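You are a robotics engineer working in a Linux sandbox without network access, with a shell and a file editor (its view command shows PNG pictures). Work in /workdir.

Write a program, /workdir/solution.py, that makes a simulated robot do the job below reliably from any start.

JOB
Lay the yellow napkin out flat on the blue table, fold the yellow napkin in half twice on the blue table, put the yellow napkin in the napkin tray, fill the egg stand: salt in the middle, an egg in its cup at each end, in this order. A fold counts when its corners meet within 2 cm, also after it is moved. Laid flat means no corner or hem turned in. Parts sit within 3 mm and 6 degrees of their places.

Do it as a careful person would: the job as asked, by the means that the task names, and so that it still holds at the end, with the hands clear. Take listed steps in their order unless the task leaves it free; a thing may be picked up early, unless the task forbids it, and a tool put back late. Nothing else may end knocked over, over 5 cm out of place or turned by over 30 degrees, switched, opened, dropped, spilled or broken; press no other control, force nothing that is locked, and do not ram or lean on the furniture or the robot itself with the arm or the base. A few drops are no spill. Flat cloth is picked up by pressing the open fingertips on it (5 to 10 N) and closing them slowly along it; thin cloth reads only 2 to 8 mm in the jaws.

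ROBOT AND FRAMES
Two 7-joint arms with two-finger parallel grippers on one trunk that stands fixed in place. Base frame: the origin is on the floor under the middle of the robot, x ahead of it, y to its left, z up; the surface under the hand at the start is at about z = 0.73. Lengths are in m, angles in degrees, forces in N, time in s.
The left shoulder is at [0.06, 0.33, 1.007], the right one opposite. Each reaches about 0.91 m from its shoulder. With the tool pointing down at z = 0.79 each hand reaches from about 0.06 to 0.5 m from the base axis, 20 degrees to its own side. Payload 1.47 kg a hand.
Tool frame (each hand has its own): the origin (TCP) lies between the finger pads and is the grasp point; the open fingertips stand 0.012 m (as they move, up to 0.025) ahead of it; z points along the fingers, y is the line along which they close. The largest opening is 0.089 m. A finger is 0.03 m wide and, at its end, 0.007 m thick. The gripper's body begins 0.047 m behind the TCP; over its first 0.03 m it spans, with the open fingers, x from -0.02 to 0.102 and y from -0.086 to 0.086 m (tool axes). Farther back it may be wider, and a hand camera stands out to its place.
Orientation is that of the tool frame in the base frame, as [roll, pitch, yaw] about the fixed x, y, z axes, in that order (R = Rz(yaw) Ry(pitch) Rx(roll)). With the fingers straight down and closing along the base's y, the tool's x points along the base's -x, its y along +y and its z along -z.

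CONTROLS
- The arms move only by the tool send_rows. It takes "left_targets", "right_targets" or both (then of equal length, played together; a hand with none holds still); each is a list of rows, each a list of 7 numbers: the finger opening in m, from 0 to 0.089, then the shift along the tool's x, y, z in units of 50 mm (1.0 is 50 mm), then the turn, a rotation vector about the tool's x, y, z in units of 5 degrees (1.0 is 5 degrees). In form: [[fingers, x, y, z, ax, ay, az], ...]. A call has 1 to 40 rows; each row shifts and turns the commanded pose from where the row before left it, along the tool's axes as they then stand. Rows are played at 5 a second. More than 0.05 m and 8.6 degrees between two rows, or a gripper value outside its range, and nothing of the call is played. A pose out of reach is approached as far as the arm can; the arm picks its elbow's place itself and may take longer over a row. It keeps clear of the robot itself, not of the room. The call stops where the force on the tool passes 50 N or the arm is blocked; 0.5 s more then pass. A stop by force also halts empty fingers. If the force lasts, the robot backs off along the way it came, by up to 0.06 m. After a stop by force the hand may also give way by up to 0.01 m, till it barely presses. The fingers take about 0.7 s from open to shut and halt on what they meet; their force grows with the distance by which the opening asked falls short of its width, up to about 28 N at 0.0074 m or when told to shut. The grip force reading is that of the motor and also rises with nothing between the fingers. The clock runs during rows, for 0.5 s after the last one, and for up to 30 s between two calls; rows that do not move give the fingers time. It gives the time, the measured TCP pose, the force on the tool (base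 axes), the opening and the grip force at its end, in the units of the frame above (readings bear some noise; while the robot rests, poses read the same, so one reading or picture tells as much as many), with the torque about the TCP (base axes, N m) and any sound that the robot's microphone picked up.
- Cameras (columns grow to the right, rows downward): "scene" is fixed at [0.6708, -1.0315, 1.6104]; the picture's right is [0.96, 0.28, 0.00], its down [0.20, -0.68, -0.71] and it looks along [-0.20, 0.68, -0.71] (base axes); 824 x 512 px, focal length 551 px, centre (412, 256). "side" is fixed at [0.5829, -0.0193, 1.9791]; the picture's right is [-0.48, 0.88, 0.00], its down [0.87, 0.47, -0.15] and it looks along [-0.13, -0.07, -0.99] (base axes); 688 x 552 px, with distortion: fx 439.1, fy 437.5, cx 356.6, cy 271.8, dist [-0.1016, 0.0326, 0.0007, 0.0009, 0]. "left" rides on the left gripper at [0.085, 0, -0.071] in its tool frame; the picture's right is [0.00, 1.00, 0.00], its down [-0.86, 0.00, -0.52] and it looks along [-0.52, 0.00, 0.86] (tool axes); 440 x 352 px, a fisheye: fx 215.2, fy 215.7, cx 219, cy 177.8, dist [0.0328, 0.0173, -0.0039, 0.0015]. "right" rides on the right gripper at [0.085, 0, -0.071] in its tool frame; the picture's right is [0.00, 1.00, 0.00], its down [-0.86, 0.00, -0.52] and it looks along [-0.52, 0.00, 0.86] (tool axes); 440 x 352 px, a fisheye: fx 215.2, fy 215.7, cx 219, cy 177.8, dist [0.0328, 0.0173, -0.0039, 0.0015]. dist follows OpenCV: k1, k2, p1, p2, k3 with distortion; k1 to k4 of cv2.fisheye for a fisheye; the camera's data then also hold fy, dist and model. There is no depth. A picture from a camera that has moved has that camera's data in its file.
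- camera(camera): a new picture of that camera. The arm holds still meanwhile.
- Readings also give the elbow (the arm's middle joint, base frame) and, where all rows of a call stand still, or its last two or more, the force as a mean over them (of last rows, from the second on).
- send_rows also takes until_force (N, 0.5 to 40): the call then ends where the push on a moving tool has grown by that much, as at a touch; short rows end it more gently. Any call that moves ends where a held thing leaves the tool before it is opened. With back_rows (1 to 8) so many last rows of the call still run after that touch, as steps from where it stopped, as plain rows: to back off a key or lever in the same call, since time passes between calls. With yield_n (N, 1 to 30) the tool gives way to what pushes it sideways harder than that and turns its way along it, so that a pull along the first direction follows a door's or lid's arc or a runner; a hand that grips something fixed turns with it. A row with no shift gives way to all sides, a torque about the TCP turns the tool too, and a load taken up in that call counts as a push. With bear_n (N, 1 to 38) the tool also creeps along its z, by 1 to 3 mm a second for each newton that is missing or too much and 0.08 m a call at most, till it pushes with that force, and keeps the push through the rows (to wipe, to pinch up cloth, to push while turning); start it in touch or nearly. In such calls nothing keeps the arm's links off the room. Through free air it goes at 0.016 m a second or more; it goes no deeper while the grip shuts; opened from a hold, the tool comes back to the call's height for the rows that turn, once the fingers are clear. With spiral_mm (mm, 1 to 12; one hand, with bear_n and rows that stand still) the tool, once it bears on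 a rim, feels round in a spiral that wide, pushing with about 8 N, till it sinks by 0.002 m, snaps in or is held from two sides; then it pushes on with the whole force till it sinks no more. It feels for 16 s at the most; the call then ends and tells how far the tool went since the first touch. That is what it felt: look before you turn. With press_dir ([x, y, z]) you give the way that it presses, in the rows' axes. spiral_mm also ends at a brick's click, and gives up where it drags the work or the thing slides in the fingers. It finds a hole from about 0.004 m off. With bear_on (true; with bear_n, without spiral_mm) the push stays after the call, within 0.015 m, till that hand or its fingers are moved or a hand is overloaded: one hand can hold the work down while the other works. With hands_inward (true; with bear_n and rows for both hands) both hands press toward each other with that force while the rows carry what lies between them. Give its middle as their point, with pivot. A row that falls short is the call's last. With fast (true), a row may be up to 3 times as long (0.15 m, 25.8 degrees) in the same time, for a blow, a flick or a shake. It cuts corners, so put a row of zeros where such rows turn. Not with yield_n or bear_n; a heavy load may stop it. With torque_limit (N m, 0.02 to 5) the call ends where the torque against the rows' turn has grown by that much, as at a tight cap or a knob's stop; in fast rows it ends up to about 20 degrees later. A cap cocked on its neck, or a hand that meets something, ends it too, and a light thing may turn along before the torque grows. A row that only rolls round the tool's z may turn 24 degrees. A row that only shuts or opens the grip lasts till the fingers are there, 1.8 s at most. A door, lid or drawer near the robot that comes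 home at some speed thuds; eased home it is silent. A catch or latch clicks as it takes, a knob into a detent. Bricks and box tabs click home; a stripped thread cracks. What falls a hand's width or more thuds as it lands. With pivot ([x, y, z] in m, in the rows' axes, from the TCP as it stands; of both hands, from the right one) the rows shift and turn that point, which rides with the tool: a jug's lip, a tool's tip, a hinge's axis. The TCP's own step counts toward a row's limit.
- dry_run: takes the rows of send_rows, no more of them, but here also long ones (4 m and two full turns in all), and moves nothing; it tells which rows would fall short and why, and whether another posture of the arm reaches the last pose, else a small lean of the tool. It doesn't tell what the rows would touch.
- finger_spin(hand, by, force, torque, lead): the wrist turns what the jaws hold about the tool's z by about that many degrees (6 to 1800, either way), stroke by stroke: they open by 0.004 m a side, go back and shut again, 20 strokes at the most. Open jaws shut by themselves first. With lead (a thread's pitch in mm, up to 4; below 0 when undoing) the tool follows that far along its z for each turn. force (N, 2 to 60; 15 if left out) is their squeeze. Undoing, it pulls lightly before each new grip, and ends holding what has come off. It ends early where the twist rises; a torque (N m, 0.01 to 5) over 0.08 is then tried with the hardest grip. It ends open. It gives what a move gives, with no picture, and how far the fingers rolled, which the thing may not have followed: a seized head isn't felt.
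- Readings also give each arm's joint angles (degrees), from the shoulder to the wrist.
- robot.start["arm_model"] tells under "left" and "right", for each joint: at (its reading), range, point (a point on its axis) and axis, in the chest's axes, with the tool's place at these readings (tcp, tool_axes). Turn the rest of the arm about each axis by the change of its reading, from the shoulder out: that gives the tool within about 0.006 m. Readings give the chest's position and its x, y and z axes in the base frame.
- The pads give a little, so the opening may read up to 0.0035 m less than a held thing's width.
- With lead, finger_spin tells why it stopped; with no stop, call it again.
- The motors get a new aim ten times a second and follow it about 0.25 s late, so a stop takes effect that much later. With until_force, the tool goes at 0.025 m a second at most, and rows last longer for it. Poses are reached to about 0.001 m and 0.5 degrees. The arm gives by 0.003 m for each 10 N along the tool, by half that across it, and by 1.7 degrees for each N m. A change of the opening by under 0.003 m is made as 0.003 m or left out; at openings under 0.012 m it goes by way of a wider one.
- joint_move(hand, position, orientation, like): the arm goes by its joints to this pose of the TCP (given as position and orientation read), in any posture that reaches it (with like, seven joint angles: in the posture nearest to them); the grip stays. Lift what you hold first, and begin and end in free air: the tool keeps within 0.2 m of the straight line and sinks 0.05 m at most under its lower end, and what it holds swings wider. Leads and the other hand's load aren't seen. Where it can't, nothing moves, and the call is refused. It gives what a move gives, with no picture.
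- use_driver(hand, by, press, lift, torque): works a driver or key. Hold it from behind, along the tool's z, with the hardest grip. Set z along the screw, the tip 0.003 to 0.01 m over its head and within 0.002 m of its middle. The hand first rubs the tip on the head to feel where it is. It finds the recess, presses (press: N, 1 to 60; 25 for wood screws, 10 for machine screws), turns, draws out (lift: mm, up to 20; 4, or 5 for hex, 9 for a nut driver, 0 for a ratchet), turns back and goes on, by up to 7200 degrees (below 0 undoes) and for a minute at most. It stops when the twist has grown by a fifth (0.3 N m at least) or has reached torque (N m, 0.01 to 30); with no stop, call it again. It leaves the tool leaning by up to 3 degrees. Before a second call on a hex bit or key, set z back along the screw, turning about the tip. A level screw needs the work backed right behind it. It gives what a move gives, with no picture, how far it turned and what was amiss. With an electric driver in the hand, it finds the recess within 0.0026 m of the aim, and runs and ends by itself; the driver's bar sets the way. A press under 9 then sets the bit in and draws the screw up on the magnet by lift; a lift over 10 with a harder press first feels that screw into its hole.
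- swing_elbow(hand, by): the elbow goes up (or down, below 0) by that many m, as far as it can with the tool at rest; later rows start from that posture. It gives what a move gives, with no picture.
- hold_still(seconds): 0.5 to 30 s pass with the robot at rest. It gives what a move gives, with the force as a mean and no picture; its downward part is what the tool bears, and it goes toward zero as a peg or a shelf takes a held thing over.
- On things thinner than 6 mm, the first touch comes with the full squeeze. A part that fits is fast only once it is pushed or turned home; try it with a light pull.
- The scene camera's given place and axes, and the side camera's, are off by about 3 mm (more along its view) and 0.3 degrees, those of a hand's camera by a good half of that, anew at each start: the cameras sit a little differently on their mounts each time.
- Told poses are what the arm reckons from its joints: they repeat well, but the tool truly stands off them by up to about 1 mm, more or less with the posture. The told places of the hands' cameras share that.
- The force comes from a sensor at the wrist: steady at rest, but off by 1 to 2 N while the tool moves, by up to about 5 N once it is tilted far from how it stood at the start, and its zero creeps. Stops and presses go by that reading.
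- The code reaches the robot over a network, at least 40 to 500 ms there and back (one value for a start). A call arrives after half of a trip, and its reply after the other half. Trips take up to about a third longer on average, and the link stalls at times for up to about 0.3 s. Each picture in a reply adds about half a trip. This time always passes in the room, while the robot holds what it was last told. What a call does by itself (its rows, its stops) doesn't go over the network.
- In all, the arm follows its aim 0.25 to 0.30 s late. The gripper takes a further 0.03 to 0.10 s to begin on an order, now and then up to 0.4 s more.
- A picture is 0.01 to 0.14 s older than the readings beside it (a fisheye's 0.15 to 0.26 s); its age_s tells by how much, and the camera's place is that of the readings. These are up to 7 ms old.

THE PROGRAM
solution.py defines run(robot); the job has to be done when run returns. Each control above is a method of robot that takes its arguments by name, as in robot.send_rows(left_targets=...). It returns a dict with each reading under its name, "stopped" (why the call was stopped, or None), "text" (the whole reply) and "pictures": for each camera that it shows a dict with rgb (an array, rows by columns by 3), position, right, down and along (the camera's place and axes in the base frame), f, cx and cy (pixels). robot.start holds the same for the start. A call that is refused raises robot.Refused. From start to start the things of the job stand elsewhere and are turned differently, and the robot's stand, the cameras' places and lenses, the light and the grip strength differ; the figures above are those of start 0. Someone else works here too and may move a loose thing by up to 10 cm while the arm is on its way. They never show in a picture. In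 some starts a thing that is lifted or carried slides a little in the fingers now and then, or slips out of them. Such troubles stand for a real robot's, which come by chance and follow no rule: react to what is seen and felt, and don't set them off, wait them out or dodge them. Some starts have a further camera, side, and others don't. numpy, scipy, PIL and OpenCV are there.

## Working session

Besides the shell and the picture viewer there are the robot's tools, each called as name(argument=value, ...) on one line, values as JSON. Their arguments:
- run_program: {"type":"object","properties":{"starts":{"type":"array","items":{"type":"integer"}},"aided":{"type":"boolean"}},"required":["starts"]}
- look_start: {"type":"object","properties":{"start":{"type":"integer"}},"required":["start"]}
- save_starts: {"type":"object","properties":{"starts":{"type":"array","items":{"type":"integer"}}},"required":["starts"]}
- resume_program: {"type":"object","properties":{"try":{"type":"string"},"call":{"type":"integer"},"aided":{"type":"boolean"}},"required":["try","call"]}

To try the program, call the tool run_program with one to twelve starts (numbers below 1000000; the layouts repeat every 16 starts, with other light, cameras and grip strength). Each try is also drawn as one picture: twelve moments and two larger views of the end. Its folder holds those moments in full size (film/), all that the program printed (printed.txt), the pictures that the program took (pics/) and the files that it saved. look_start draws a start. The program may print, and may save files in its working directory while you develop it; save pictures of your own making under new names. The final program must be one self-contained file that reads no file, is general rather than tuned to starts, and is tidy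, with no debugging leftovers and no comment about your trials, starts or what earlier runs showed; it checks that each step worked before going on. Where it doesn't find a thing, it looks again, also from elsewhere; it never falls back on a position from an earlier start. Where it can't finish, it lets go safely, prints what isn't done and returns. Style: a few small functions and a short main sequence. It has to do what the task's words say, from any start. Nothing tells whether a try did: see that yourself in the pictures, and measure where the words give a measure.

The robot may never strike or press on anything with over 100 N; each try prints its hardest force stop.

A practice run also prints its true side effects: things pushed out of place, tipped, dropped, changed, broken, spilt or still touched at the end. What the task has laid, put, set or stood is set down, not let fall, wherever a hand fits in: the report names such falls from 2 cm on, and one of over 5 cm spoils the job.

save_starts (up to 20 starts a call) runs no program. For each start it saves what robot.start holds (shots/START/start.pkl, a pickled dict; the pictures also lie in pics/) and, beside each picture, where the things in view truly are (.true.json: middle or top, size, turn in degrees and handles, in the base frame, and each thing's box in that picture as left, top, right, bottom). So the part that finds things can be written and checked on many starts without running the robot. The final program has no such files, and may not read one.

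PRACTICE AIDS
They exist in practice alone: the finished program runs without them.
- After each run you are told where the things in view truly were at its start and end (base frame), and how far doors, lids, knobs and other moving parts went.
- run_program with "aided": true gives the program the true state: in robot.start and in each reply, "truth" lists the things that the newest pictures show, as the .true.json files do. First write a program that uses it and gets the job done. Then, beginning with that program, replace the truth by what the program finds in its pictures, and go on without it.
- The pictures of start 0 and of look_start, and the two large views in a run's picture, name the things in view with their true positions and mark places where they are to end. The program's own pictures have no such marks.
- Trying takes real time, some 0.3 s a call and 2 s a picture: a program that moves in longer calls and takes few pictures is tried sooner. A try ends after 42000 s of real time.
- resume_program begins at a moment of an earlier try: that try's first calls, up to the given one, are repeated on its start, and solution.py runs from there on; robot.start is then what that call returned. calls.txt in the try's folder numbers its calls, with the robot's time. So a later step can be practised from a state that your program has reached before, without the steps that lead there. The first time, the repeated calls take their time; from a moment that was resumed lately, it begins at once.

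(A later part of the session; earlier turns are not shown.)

```bash
cd /workdir; cat src/d_things.py src/e_place.py; cat dev/z_stand.py
```

```text
# ---------------------------------------------------------------- finding the rigid things

BLOCKS = {'tray': (0.245, 0.245, 0.028), 'stand': (0.192, 0.068, 0.02), 'holder': (0.128, 0.056, 0.02)}
PROFILES = {                                              # (radius, height) from the foot up
    'cup': [(0.018, 0), (0.018, 0.008), (0.009, 0.014), (0.009, 0.019), (0.019, 0.026), (0.0235, 0.035), (0.025, 0.047)],
    'salt': [(0.014, 0), (0.0155, 0.002), (0.0155, 0.048), (0.011, 0.052), (0.011, 0.061)],
    'egg': [(0.021 * np.sin(t) * (1 + 0.1 * np.cos(t)), 0.028 * (1 - np.cos(t))) for t in np.linspace(0, np.pi, 21)]}
RADIUS = {'cup': 0.025, 'egg': 0.021, 'salt': 0.0155}
WIDEST = {'cup': 0.047, 'egg': 0.028, 'salt': 0.049}      # height of the outline that is seen from above
WAIST = {'cup': 0.045, 'egg': 0.025, 'salt': 0.038}       # where the pads take a thing
LYING_TILT = {'cup': 80, 'egg': 92, 'salt': 90}
SEATS = {('holder', 'egg'): TABLE + 0.004, ('stand', 'salt'): TABLE + 0.0105,
         ('stand', 'cup'): TABLE + 0.0105, ('stand', 'egg'): TABLE + 0.035}
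CIRCLE = np.array([heading(a) for a in range(0, 360, 4)])


def box(centre, size, yaw):
    a, b = heading(yaw) * size[0] / 2, heading(yaw + 90) * size[1] / 2
    return np.asarray(centre[:2]) + np.array([a + b, b - a, -a - b, a - b])


BODIES = {**{kind: np.array([at(r * way, z) for r, z in rings for way in CIRCLE[::3]]) for kind, rings in PROFILES.items()},
          **{kind: np.array([at(p, z) for p in box((0, 0), size, 0) for z in (0, size[2])]) for kind, size in BLOCKS.items()}}


def height(kind):
    return BODIES[kind][:, 2].max()


class Thing:
    """A thing's kind and the place of its waist. A lying thing's yaw is the way in which its top lies."""

    def __init__(self, kind, xy, yaw=0.0, foot=TABLE, lying=False):
        self.kind, self.xy, self.yaw, self.foot, self.lying = kind, np.array(xy, float), yaw, foot, lying

    def axes(self):
        return turn(UP, self.yaw) @ turn((0, 1, 0), LYING_TILT[self.kind] if self.lying else 0)

    def waist(self):
        return at(self.xy, self.foot + (RADIUS[self.kind] if self.lying else WAIST.get(self.kind, 0)))

    def body(self):
        return (BODIES[self.kind] - UP * WAIST.get(self.kind, 0)) @ self.axes().T + self.waist()

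    def top(self):
        return self.foot + (2 * RADIUS[self.kind] if self.lying else height(self.kind))

    def gap(self, points):
        """Distance of points on the table from this thing."""
        if self.kind in BLOCKS:
            return gap(box(self.xy, BLOCKS[self.kind], self.yaw), points)
        if self.lying:
            middle = self.xy + heading(self.yaw) * (height(self.kind) / 2 - WAIST[self.kind])
            return gap(box(middle, (height(self.kind), 2 * RADIUS[self.kind]), self.yaw), points)
        return np.linalg.norm(points - self.xy, axis=-1) - RADIUS[self.kind]


def gap(polygon, points):
    """Distance of points from a convex counterclockwise polygon; below 0 inside it."""
    edges = np.roll(polygon, -1, 0) - polygon
    offsets = np.asarray(points)[..., None, :] - polygon
    share = np.clip((offsets * edges).sum(-1) / (edges ** 2).sum(-1), 0, 1)
    distance = np.linalg.norm(offsets - share[..., None] * edges, axis=-1).min(-1)
    return np.where((cross(edges, offsets) > 0).all(-1), -distance, distance)


def ramp(value, low, high):
    return np.clip((value - low) / (high - low), 0, 1)


def likeness(view, kind):
    """How much each place in the view has this kind's colour, from 0 to 1."""
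    red, yellow, light = view.red, view.yellow, view.light
    brown = ramp(red, 0.1, 0.35) * ramp(yellow - 1.35 * red, 0.25, 0.05)
    pale = ramp(light, -0.55, -0.25) * ramp(red, 0.38, 0.28) * ramp(yellow, 0.45, 0.33)

    def with_gloss(blue):
        shine = cv2.morphologyEx(light, cv2.MORPH_TOPHAT, disc(5))
        return np.maximum(blue, ramp(shine, 0.15, 0.35) * ramp(red, 0.3, 0.2) * cv2.dilate(blue, disc(7)))
    return {'tray': lambda: brown * ramp(light, -1.6, -1.1) * ramp(yellow - red, -0.15, 0),
            'stand': lambda: brown * ramp(light, -0.1, -0.45),
            'egg': lambda: ramp(red, 0.2, 0.36) * ramp(yellow - red, 0.22, 0.1) * ramp(light, -0.65, -0.35),
            'holder': lambda: ramp(yellow, 0.04, 0.17) * ramp(light, -1.1, -0.8) * ramp(yellow - red, 0.25, 0.15),
            'salt': lambda: pale * ramp(red + yellow, 0.05, 0.2),
            'cup': lambda: with_gloss(ramp(-yellow, 0.03, 0.2) * ramp(light, -2.2, -1.7) * ramp(light, 0.1, -0.2))}[kind]()


def spot(view, colour, kind, allowed):
    """How well a patch of this colour has the kind's size and shape at best, and the thing at that place in the view."""
    shrink = lambda image: cv2.resize(image.astype(np.float32), None, fx=0.25, fy=0.25, interpolation=cv2.INTER_AREA)
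    xy, colour, allowed = shrink(view.xy), shrink(colour), shrink(allowed) > 0.5
    half = int(max(BLOCKS.get(kind, [0.05])) * 0.71 / (4 * view.cell)) + 4
    offsets = 4 * view.cell * (np.moveaxis(np.indices((2 * half + 1,) * 2), 0, -1) - half)
    choices = []
    for yaw in range(0, {'tray': 90, 'stand': 180, 'holder': 180}.get(kind, 1), 5):
        distance = Thing(kind, (0, 0), yaw).gap(offsets)
        inside, around = distance < 0, (distance > 0.006) & (distance < 0.016)
        score = allowed * cv2.filter2D(colour, -1, inside / inside.sum() - 0.6 * around / around.sum(), borderType=cv2.BORDER_CONSTANT)
        choices.append((score.max(), Thing(kind, xy.reshape(-1, 2)[score.argmax()], yaw)))
    return best(choices)


def climb(merit, start, steps):
    """The highest merit near these values, and the values that give it."""
    count = len(start)
    result = optimize.minimize(lambda v: -merit(start + v * steps), np.zeros(count), method='Nelder-Mead', options=dict(
        initial_simplex=np.r_[np.zeros((1, count)), np.eye(count)] - 0.25, xatol=0.03, fatol=1e-3))
    return -result.fun, start + result.x * steps


def normals(ring):
    along = np.roll(ring, -1, 0) - np.roll(ring, 1, 0)
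    return along[:, ::-1] * [1, -1] / np.linalg.norm(along, axis=1, keepdims=True)


def refine(view, colour, thing):
    """The thing shifted and turned till its silhouette lies on the colour's border, with the contrast there."""
    def placed(pose):
        return Thing(thing.kind, pose[:2], pose[2], thing.foot, thing.lying)

    def contrast(pose):
        ring = resample(view.silhouette(placed(pose).body()), 120)
        steps = normals(ring) * depth * np.array([0.3, 0.65, 1])[:, None, None]
        return np.mean(view.sample(colour, ring - steps) - view.sample(colour, ring + steps))
    pose = np.r_[thing.xy, thing.yaw]
    for depth in (0.009, 0.003):
        merit, pose = climb(contrast, pose, depth * np.array([0.5, 0.5, 400]))
    return merit, placed(pose)


def settle(view, colour, rough, others):
    """Turns a place in the view into one on the table, or in a hole of the holder or the stand."""
    def standing_on(foot):
        shift = (view.lens[:2] - rough.xy) * (foot + 0.6 * height(rough.kind) - view.z) / (view.lens[2] - view.z)
        return Thing(rough.kind, rough.xy + shift, rough.yaw, foot)
    seats = [(hole, SEATS[block.kind, rough.kind]) for block in others if (block.kind, rough.kind) in SEATS for hole in holes(block)]
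    foot = next((foot for hole, foot in seats if np.linalg.norm(standing_on(foot).xy - hole) < 0.018), TABLE)
    return refine(view, colour, standing_on(foot))[1]


def holes(block):
    return [block.xy + offset * heading(block.yaw % 180) for offset in {'holder': (-0.037, 0.037), 'stand': (0, -0.064, 0.064)}[block.kind]]


def find(view, kinds, allowed, known=()):
    """Finds these kinds one after the other, each in what the earlier ones leave unexplained."""
    found = list(known)
    napkin = morph(napkin_mask(view), cv2.MORPH_DILATE, 3)
    for kind in kinds:
        colour = likeness(view, kind) * ~napkin
        rest = colour.copy()
        for other in found:
            if (other.kind, kind) not in SEATS and not ({kind, other.kind} == {'egg', 'cup'} and other.foot > TABLE):
                rest[view.covered(view.silhouette(other.body()), 0.003)] = 0
        match, thing = spot(view, rest, kind, allowed)
        if match > (0.2 if kind == 'stand' else 0.3):
            found.append(settle(view, rest if kind == 'salt' else colour, thing, found))
    return found[len(known):]


def colour_planes(view):
    return np.stack([2 * view.red, 2 * view.yellow, view.light])


def fit_outline(view, ring, pose):
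    """Lays a closed outline onto the view's edges; gives how much of it lies on them, and its x, y and yaw."""
    ring, outward = ring @ [1, 1j], normals(ring) @ [1, 1j]
    grid = np.mgrid[-1:1:13j, -1:1:13j, -1:1:7j].reshape(3, -1).T
    for blur, reach, swing in ((0.002, 0.014, 45), (0.001, 0.004, 12), (0.0007, 0.0015, 4)):
        size = blur / view.cell
        slopes = sum(way * size * ndimage.gaussian_filter(colour_planes(view), (0, size, size), order) for way, order in ((1, (0, 1, 0)), (1j, (0, 0, 1))))
        slopes *= ~morph(view.light < -3.5, cv2.MORPH_DILATE, round(3 * size) + 3)
        poses = pose + grid * (reach, reach, swing)
        spin = np.exp(1j * np.radians(poses[:, 2:]))
        cells = np.round(((poses[:, :2] - view.origin) @ [[1], [1j]] + spin * ring) / view.cell)
        across = (slopes[:, cells.real.astype(int), cells.imag.astype(int)] / (spin * outward)).real
        merit = np.tanh(np.linalg.norm(across, axis=0) / 0.14).mean(1)
        pose = poses[merit.argmax()]
    return merit.max(), pose


def fit_circle(pic, xy, z, radius):
    """How clearly a level circle shows near this place, and its centre."""
    view = Overhead(pic, xy, 0.06, z, 0.0005)
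    merit, pose = fit_outline(view, radius * CIRCLE, np.r_[xy, 0])
    rings = (radius + np.arange(-0.004, 0.003, 0.0005))[:, None, None] * CIRCLE
    sharpness = lambda centre: sum((np.diff(view.sample(plane, centre + rings).mean(1)) ** 2).sum() for plane in colour_planes(view))
    return merit, climb(sharpness, pose[:2], 0.0015)[1]


def fit_from_above(pic, rough, floor):
    """The thing fitted closely, standing where it was seen or lying on this floor, with the merit of the fit."""
    kind, lowered = rough.kind, height(rough.kind) / 2 - WAIST[rough.kind]
    merit, centre = fit_circle(pic, rough.xy, rough.foot + WIDEST[kind], RADIUS[kind])
    choices = [(merit + 0.06, Thing(kind, centre, foot=rough.foot))]
    view = Overhead(pic, rough.xy, 0.06, floor + RADIUS[kind] + 0.002, 0.0005)
    side = np.array(PROFILES[kind])[:, ::-1] - (height(kind) / 2, 0)
    for yaw in range(0, 360, 90):
        merit, pose = fit_outline(view, resample(np.r_[side * (1, -1), side[::-1]], 90), np.r_[rough.xy, yaw])
        choices.append((merit, Thing(kind, pose[:2] - lowered * heading(pose[2]), pose[2], floor, lying=True)))
    return best(choices)


def table_edges(pic):
    """The x of the table's front edge and the y of its left edge."""
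    view = Overhead(pic, (0.5, 0.1), np.array([0.35, 0.5]), cell=0.002)
    blue = morph((np.abs(view.red + view.yellow) < 0.16) & (view.light > -0.8), cv2.MORPH_OPEN, 7)
    blue |= morph(napkin_mask(view), cv2.MORPH_DILATE, 1)
    labels, count = ndimage.label(blue)
    if count == 0:
        raise Failed('the blue table is not in view')
    table = labels == np.bincount(labels[blue]).argmax()
    front = np.percentile(table.argmax(0)[table.any(0)], 40)
    left = np.percentile((table.shape[1] - 1 - table[:, ::-1].argmax(1))[table.any(1)], 80)
    return view.origin + view.cell * np.array([front + 3, left])


# ---------------------------------------------------------------- the table and what stands on it

SMALL = ['stand', 'holder', 'egg', 'egg', 'cup', 'cup', 'salt']
CLEAR = 0.865                                             # TCP height that passes over everything


def eye(xy, height, yaw):
    """The pose from which a hand's camera sees a place clear of its own fingers."""
    return at(xy + heading(yaw) * (0.085 - 0.27 * height), TABLE + height - 0.071), down(yaw), OPEN


class Table:
    """The table's front and left edges, and the rigid things on it."""

    def __init__(self, arms):
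        arms.travel({h: ((0.33, 0.27 * SIDE[h], 1.08), down(0), OPEN) for h in HANDS})
        self.front, self.left = table_edges(arms.picture('left'))
        self.things = []
        self.survey(arms, {'left': SMALL, 'right': ['tray']})

    def spot(self, from_front, from_left):
        return np.array([self.front + from_front, self.left - from_left])

    def all(self, kind):
        return [t for t in self.things if t.kind == kind]

    def one(self, kind):
        return self.all(kind)[0]

    def on_top(self, xy):
        return (xy[..., 0] > self.front - 0.005) & (xy[..., 0] < self.front + 0.55) & (np.abs(self.left - 0.51 - xy[..., 1]) < 0.5)

    def survey(self, arms, wanted):
        """Finds the kinds wanted of each hand's camera, from further places if need be."""
        middles = {'left': self.spot(0.18, 0.23), 'right': self.spot(0.23, 0.76)}
        for shift, yaw in (((0, 0), 0), ((0.02, 0), 90), ((-0.04, 0.08), 45), ((0.04, 0.14), 135)):
            arms.travel({h: eye(middles[h] + np.multiply(shift, (1, -SIDE[h])), 0.4, yaw * SIDE[h]) for h in wanted})
            for hand, kinds in wanted.items():
                view = Overhead(arms.picture(hand), middles[hand], 0.34)
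                self.things = [t for t in self.things if t.kind not in kinds]
                self.things += find(view, kinds, self.on_top(view.xy), self.things)
            wanted = {h: kinds for h, kinds in wanted.items() if any(len(self.all(k)) < kinds.count(k) for k in kinds)}
            if not wanted:
                return
        raise Failed('not everything was found on the table')

    def room(self, xy, skip=None):
        """Free table around these places."""
        return np.min([t.gap(xy) for t in self.things if t is not skip], 0)

    def leeway(self, points, skip=()):
        """How near these points in space come to the things, or to the cabinet at the table's left end."""
        beside = lambda t: np.abs(t.gap(points[:, :2]) + 0.003) - 0.003 if t.kind == 'tray' else t.gap(points[:, :2])
        gaps = [np.maximum(beside(t), points[:, 2] - t.top()) for t in self.things if t not in skip]
        return np.min([*gaps, np.maximum(self.left - points[:, 1], points[:, 2] - 0.9)])

    def floor(self, xy, margin, skip=()):
        """The height of what lies under these places, or within the margin of them."""
        return np.max([np.where(t.gap(xy) < margin, t.top(), TABLE) for t in self.things if t not in skip], 0)


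class Patch:
    """A square of table for the napkin, with its own axes: away from the robot, and to the left."""

    def __init__(self, centre, yaw):
        self.centre, self.yaw = np.asarray(centre), yaw
        self.away, self.left = heading(yaw), heading(yaw + 90)
        self.corners = box(centre, (CLOTH, CLOTH), yaw)

    def point(self, away, left):
        return self.centre + away * self.away + left * self.left


def choose_patch(table):
    """The best place for the open napkin between the things that have to stay."""
    centres = table.spot(0, 0) + np.mgrid[0.175:0.28:0.01, -0.58:-0.36:0.005].reshape(2, -1).T
    fixed = np.concatenate([resample(box(t.xy, BLOCKS[t.kind], t.yaw), 40) for t in table.things if t.kind in BLOCKS])
    loose = np.array([t.xy for t in table.things if t.kind not in BLOCKS])
    choices = []
    for yaw in range(-16, 17, 4):
        outside = lambda points: np.abs((points - centres[:, None]) @ np.c_[heading(yaw), heading(yaw + 90)]).max(-1) - CLOTH / 2
        depth = box((0, 0), (CLOTH, CLOTH), yaw)[:, 0].max()
        room, edge = outside(fixed).min(1), centres[:, 0] - depth - table.front
        merit = (np.minimum(room, 0.02) + 0.2 * np.minimum(room, 0.05) + np.minimum(edge, 0.02) - 0.0002 * abs(yaw)
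                 - 0.002 * (outside(loose) < 0.06).sum(1) - 0.15 * np.maximum(0, centres[:, 0] + depth - 0.68))
        choices.append((merit.max(), Patch(centres[merit.argmax()], yaw)))
    return best(choices)[1]


# ---------------------------------------------------------------- moving cups, eggs and salt

DEPTH = {'cup': 0.009, 'egg': 0.018, 'salt': 0.017}       # of a thing's waist ahead of the TCP
SQUEEZE = 0.006
RIMS = {'salt': (TABLE + 0.02, 0.0165), 'cup': (TABLE + 0.02, 0.019), 'egg': (TABLE + 0.0575, 0.025)}     # of what takes each
PROBES = np.array([(0, 0, 0), (1.6, 0, 0), (-1.6, 0, 0), (0, 1.4, 0), (0, -1.4, 0), (3.2, 0, 0), (-3.2, 0, 0)]) / 1000


def rise(arms):
    return {'left': (at(arms.position('left'), max(CLEAR, arms.position('left')[2])),)}


def look_down(arms, xy, yaw=180):
    """A picture from the left camera, right above this place."""
    p = at(xy + 0.085 * heading(yaw), CLEAR)
    arms.travel(rise(arms), {'left': (p, reaching('left', p, yaw), 0.02)}, {})
    return arms.picture('left')


def find_rim(arms, table, kind, index, yaw=180):
    """The middle of the hole or cup in the stand that is to take this kind; looks for the stand anew if it is not there."""
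    for attempt in range(3):
        stand = table.one('stand')
        hole = holes(stand)[index]
        merit, centre = fit_circle(look_down(arms, hole, yaw), hole, *RIMS[kind])
        log('rim', kind, index, merit, (centre - hole) * 1000)
        if merit > 0.68:
            stand.xy += centre - hole
            return centre
        table.survey(arms, {'left': SMALL})
    raise Failed(f'the place for the {kind} in the egg stand is not to be seen')


def calibrate(arms, table):
    """Finds how the left camera sits on its mount: its error turns with the hand, the stand does not."""
    first, second = (find_rim(arms, table, 'salt', 0, yaw) for yaw in (90, 270))
    if np.linalg.norm(second - first) < 0.014:
        arms.lens_offset['left'] += down(90).T @ at(second - first, 0) / 2
    log('lens', arms.lens_offset['left'] * 1000)


def locate(arms, table, thing):
    """Fits a thing closely from right above it, following it if it has moved; False if it is not seen."""
    others = [t for t in table.things if t is not thing]
    for attempt in range(4):
        aim, pic = thing.xy, look_down(arms, thing.xy)
        view = Overhead(pic, aim, 0.2, thing.waist()[2])
        rough = find(view, [thing.kind], table.on_top(view.xy) & (np.linalg.norm(view.xy - aim, axis=-1) < 0.15), others)
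        if not rough:
            return False
        merit, found = fit_from_above(pic, rough[0], table.floor(rough[0].xy, 0, [t for t in table.things if t.kind in RADIUS]))
        note_things(arms, view, [found], merit)
        vars(thing).update(vars(found))
        if np.linalg.norm(thing.xy - aim) < 0.009:
            return merit > 0.5
    return False


def still_there(arms, thing):
    view = Overhead(arms.picture('left'), thing.xy, 0.09, thing.waist()[2])
    contrast, seen = refine(view, likeness(view, thing.kind), thing)
    log('still', contrast, (seen.xy - thing.xy) * 1000)
    return contrast > 0.15 and np.linalg.norm(seen.xy - thing.xy) < 0.008


def grasp_pose(thing, yaw, lean=0):
    """The left hand's pose for a thing, leaning over its top by so much if it lies."""
    axes = reaching('left', thing.waist() + UP * 0.02, yaw) @ turn((0, 1, 0), -lean)
    return thing.waist() + axes @ (0.006 * (lean > 0 and thing.kind == 'egg'), 0, -DEPTH[thing.kind]), axes


def grasp_yaw(table, thing, skip=None):
    """The yaw at which the left hand has the most room at a thing."""
    beneath = [t for t in table.things if t is skip or t.gap(thing.xy) < 0]

    def merit(yaw):
        p, axes = grasp_pose(thing, yaw)
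        return min(0.02, table.leeway(hand_points(p, axes, 2 * RADIUS[thing.kind] + 0.022), beneath)) - 0.05 * abs(axes[2, 1]) - 2e-5 * abs(yaw - 135)
    return max([yaw for yaw in thing.yaw % 180 + np.array([0, 180]) if yaw < 325] if thing.lying else range(30, 271, 15), key=merit)


class Hold:
    """A thing in the left hand, and the hand's pose in that thing's own axes."""

    def __init__(self, arms, thing):
        hand = arms.axes('left')
        offset = hand.T @ (arms.position('left') - thing.waist()) * (1, 0, 1)
        self.arms, self.thing, self.axes = arms, thing, thing.axes().T @ hand
        self.offset, self.body = self.axes @ offset, (thing.body() - thing.waist()) @ hand - offset

    def pose(self, goal):
        return goal.waist() + goal.axes() @ self.offset, goal.axes() @ self.axes

    def firm(self):
        return abs(self.arms.width('left') - 2 * RADIUS[self.thing.kind]) < SQUEEZE - 0.0017


def release(arms, thing):
    """Lets a thing slide out of the fingers before they open wide and rise."""
    arms.move({'left': (None, None, arms.width('left') + 0.003), 'rows': 2}, {'rows': 4},
              {'left': (None, None, 2 * RADIUS[thing.kind] + 0.015)}, {'rows': 2},
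              {'left': (arms.position('left') + UP * 0.03,), 'step': 0.015}, rise(arms))


def hover(arms, thing, p, axes):
    arms.move({'left': (at(p, CLEAR), axes)},
              {'left': (at(p, max(0.82, thing.top() + 0.035)), None, 2 * RADIUS[thing.kind] + 0.022)}, {'rows': 2})


def grasp(arms, thing, p, axes):
    """Comes down round a thing and takes it; None if the fingers meet something on the way or do not hold it."""
    arms.move({'left': (p, axes)}, {'rows': 1}, step=0.005, until_force=6)
    if arms.position('left')[2] < p[2] + (0.02 if thing.lying else 0.005):
        arms.move({'left': (None, None, 2 * RADIUS[thing.kind] - SQUEEZE)})
        hold = Hold(arms, thing)
        log('picked', thing.kind, arms.width('left'), arms.state['left_grasp_force'], arms.position('left') - p)
        if hold.firm():
            return hold
    release(arms, thing)


def pick(arms, table, thing, lean=0):
    """Looks closely and takes a thing; None if that fails."""
    for attempt in range(3):
        if not locate(arms, table, thing):
            return None
        yaw = (thing.yaw + 180) % 360 if lean and thing.lying else grasp_yaw(table, thing)
        pose = grasp_pose(thing, yaw, lean * thing.lying)
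        hover(arms, thing, *pose)
        if still_there(arms, thing):
            thing.yaw = thing.yaw if thing.lying else yaw
            return grasp(arms, thing, *pose)


def carry(arms, table, hold, goal):
    """Takes what is held to just above the goal, no higher than the things on the way demand."""
    start, end = (pack('left', *pose, arms.grip['left']) for pose in ((arms.position('left'), arms.axes('left')), hold.pose(goal)))
    poses = [unpack(v) for v in np.linspace(start, end, 6 + int(np.linalg.norm((end - start)[:3]) / 0.02))]
    bodies = [np.r_[p + hold.body @ axes.T, hand_points(p, axes, opening)] for p, axes, opening in poses]
    lifts = [(table.floor(body[:, :2], 0.012, [hold.thing]) + 0.008 - body[:, 2]).max() for body in bodies]
    lifts = ndimage.maximum_filter1d(np.maximum(lifts, 0.008), 3)
    arms.move(*({'left': (p + UP * lift, axes)} for (p, axes, _), lift in zip(poses, lifts)), step=0.025)


def lower(arms, hold, goal, shift):
    """Lowers what is held till it touches; gives how high above the goal that was."""
    p, axes = hold.pose(goal)
    p = p + axes @ shift
    arms.move({'left': (at(p, arms.position('left')[2] + 0.003 * shift.any()), axes)}, {'rows': 1})
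    arms.move({'left': (p - UP * 0.012,)}, step=0.0025, until_force=3)
    log('lower', goal.kind, shift * 1000, (arms.position('left') - p) * 1000, arms.width('left'))
    return arms.position('left')[2] - p[2]


def put(arms, table, hold, goal):
    """Sets down what is held. If it does not go into its hole, after some feeling about, it is set aside instead."""
    snug = goal.foot > TABLE and goal.kind != 'egg'
    slack, high = 0.005 if snug else 0.018, np.inf
    carry(arms, table, hold, goal)
    for shift in PROBES if snug else PROBES[:1]:
        if hold.firm() and high > slack:
            high = lower(arms, hold, goal, shift)
    held = hold.firm()
    if held and goal.foot > TABLE and not -0.006 < high < slack:
        put(arms, table, hold, spare_place(table, hold.thing))
        return False
    if held:
        vars(hold.thing).update(vars(goal))
    release(arms, goal)
    return held


def free_spot(table, merit):
    """The place on the table that the left hand reaches with the most merit."""
    grid = np.mgrid[table.front + 0.04:0.68:0.01, table.left - 0.55:table.left - 0.06:0.01].reshape(2, -1).T
    return grid[np.argmax(merit(grid) + in_reach('left', np.c_[grid, np.full(len(grid), 0.78)], down(0)))]


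def spare_place(table, thing, patch=None):
    """Somewhere to leave a thing as it is: a standing egg in its holder, the rest on free table outside the patch."""
    if thing.kind == 'egg' and not thing.lying:
        hole = max(holes(table.one('holder')), key=lambda xy: min(t.gap(xy) for t in table.all('egg') if t is not thing))
        place = Thing('egg', hole, foot=SEATS['holder', 'egg'])
    else:
        def merit(xy):
            room = np.minimum(table.room(xy, thing), gap(patch.corners, xy) - 0.03 if patch else 1)
            return np.minimum(room, 0.06) - 0.01 * np.linalg.norm(xy - thing.xy, axis=1)
        place = Thing(thing.kind, free_spot(table, merit), thing.yaw, lying=thing.lying)
    if not place.lying:
        place.yaw = grasp_yaw(table, place, thing)
    return place


def clear_patch(arms, table, patch):
    """Sets aside what stands in the napkin's way."""
    for attempt in range(10):
        thing = next((t for t in table.things if t.kind in RADIUS and t.foot == TABLE and gap(patch.corners, t.xy) < 0.06), None)
        if thing is None:
            return
        hold = pick(arms, table, thing)
        if hold:
            put(arms, table, hold, spare_place(table, thing, patch))
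        table.survey(arms, {'left': SMALL})
    raise Failed('the table is not clear for the napkin')


def bench(table, thing):
    """A place with room for the hand to lean both ways over a thing that lies with its top away from the robot."""
    def merit(xy):
        room = np.min([table.room(xy + (x, y), thing) for x in np.linspace(-0.1, 0.1, 5) for y in (-0.04, 0, 0.04)], 0)
        reached = in_reach('left', np.c_[xy + (0.01, 0), np.full(len(xy), 0.77)], down(180) @ turn((0, 1, 0), -30))
        room = np.minimum(room, xy[:, 0] - table.front - 0.04)
        return np.minimum(room, 0.04) - 0.02 * np.linalg.norm(xy - thing.xy, axis=1) + reached * (xy[:, 1] < table.left - 0.11)
    return free_spot(table, merit)


def take_upright(arms, table, thing):
    """Takes a thing so that it can be set upright. One that lies is laid on free table and taken with a leaning hand."""
    hold = pick(arms, table, thing)
    if hold and thing.lying:
        hold = put(arms, table, hold, Thing(thing.kind, bench(table, thing), lying=True)) and pick(arms, table, thing, lean=30)
        if hold and thing.kind != 'egg':
            hold = put(arms, table, hold, Thing(thing.kind, thing.xy)) and pick(arms, table, thing)
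    return hold


def sits(arms, kind, rim):
    """Whether a thing of this kind shows at this place in the stand, and whether it sits squarely there."""
    pic, z = look_down(arms, rim), SEATS['stand', kind] + WIDEST[kind]
    view = Overhead(pic, rim, 0.04, z)
    merit, centre = fit_circle(pic, rim, z, RADIUS[kind])
    there = view.sample(likeness(view, kind), rim + 0.7 * RADIUS[kind] * CIRCLE).mean() > 0.35
    log('sits', kind, there, merit, (centre - rim) * 1000, seated(arms))
    return there, there and merit > 0.8 and np.linalg.norm(centre - rim) < 0.003


def lift_out(arms, table, egg):
    """Takes a leaning egg from its cup, with the fingertips above the rim, and leaves it on free table."""
    p, axes = grasp_pose(egg, egg.yaw)
    hover(arms, egg, p, axes)
    hold = grasp(arms, egg, p + UP * 0.0075, axes)
    if not hold:
        raise Failed('an egg leans in its cup')
    put(arms, table, hold, Thing('egg', bench(table, egg), egg.yaw))


def seat(arms, table, kind, index):
    """Brings a thing of this kind to its place in the stand and looks at whether it sits there."""
    rim, stand = find_rim(arms, table, kind, index), table.one('stand')
    choose = max if index == 2 else min
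    thing = choose(table.all(kind), key=lambda t: np.linalg.norm(t.xy - holes(stand)[1]))
    hold = take_upright(arms, table, thing)
    if not hold:
        return False
    put(arms, table, hold, Thing(kind, rim, stand.yaw % 180 - 90 * thing.lying, SEATS['stand', kind]))
    there, square = sits(arms, kind, rim)
    if there:
        vars(thing).update(vars(Thing(kind, rim, stand.yaw % 180 + 90, SEATS['stand', kind])))
    if there and not square and kind == 'egg':
        lift_out(arms, table, thing)
    return square


def fill_stand(arms, table):
    arms.travel({'right': aside('right', (0, table.left - 0.4))})
    table.survey(arms, {'left': SMALL})
    for kind, index in (('salt', 0), ('cup', 1), ('cup', 2), ('egg', 1), ('egg', 2)):
        for attempt in range(5):
            done = seat(arms, table, kind, index)
            log('SEAT', kind, index, done, seated(arms))
            if done:
                break
            table.survey(arms, {'left': [kind] * SMALL.count(kind)})
        else:
            raise Failed(f'the {kind} is not in its place in the egg stand')


def run(robot):
    arms = Arms(robot)
    ARMS.append(arms)
    try:
        table = Table(arms)
        calibrate(arms, table)
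        patch = choose_patch(table)
        clear_patch(arms, table, patch)
        fill_stand(arms, table)
    except Exception:
        import traceback
        log(*traceback.format_exc().split('\n')[-6:])
```

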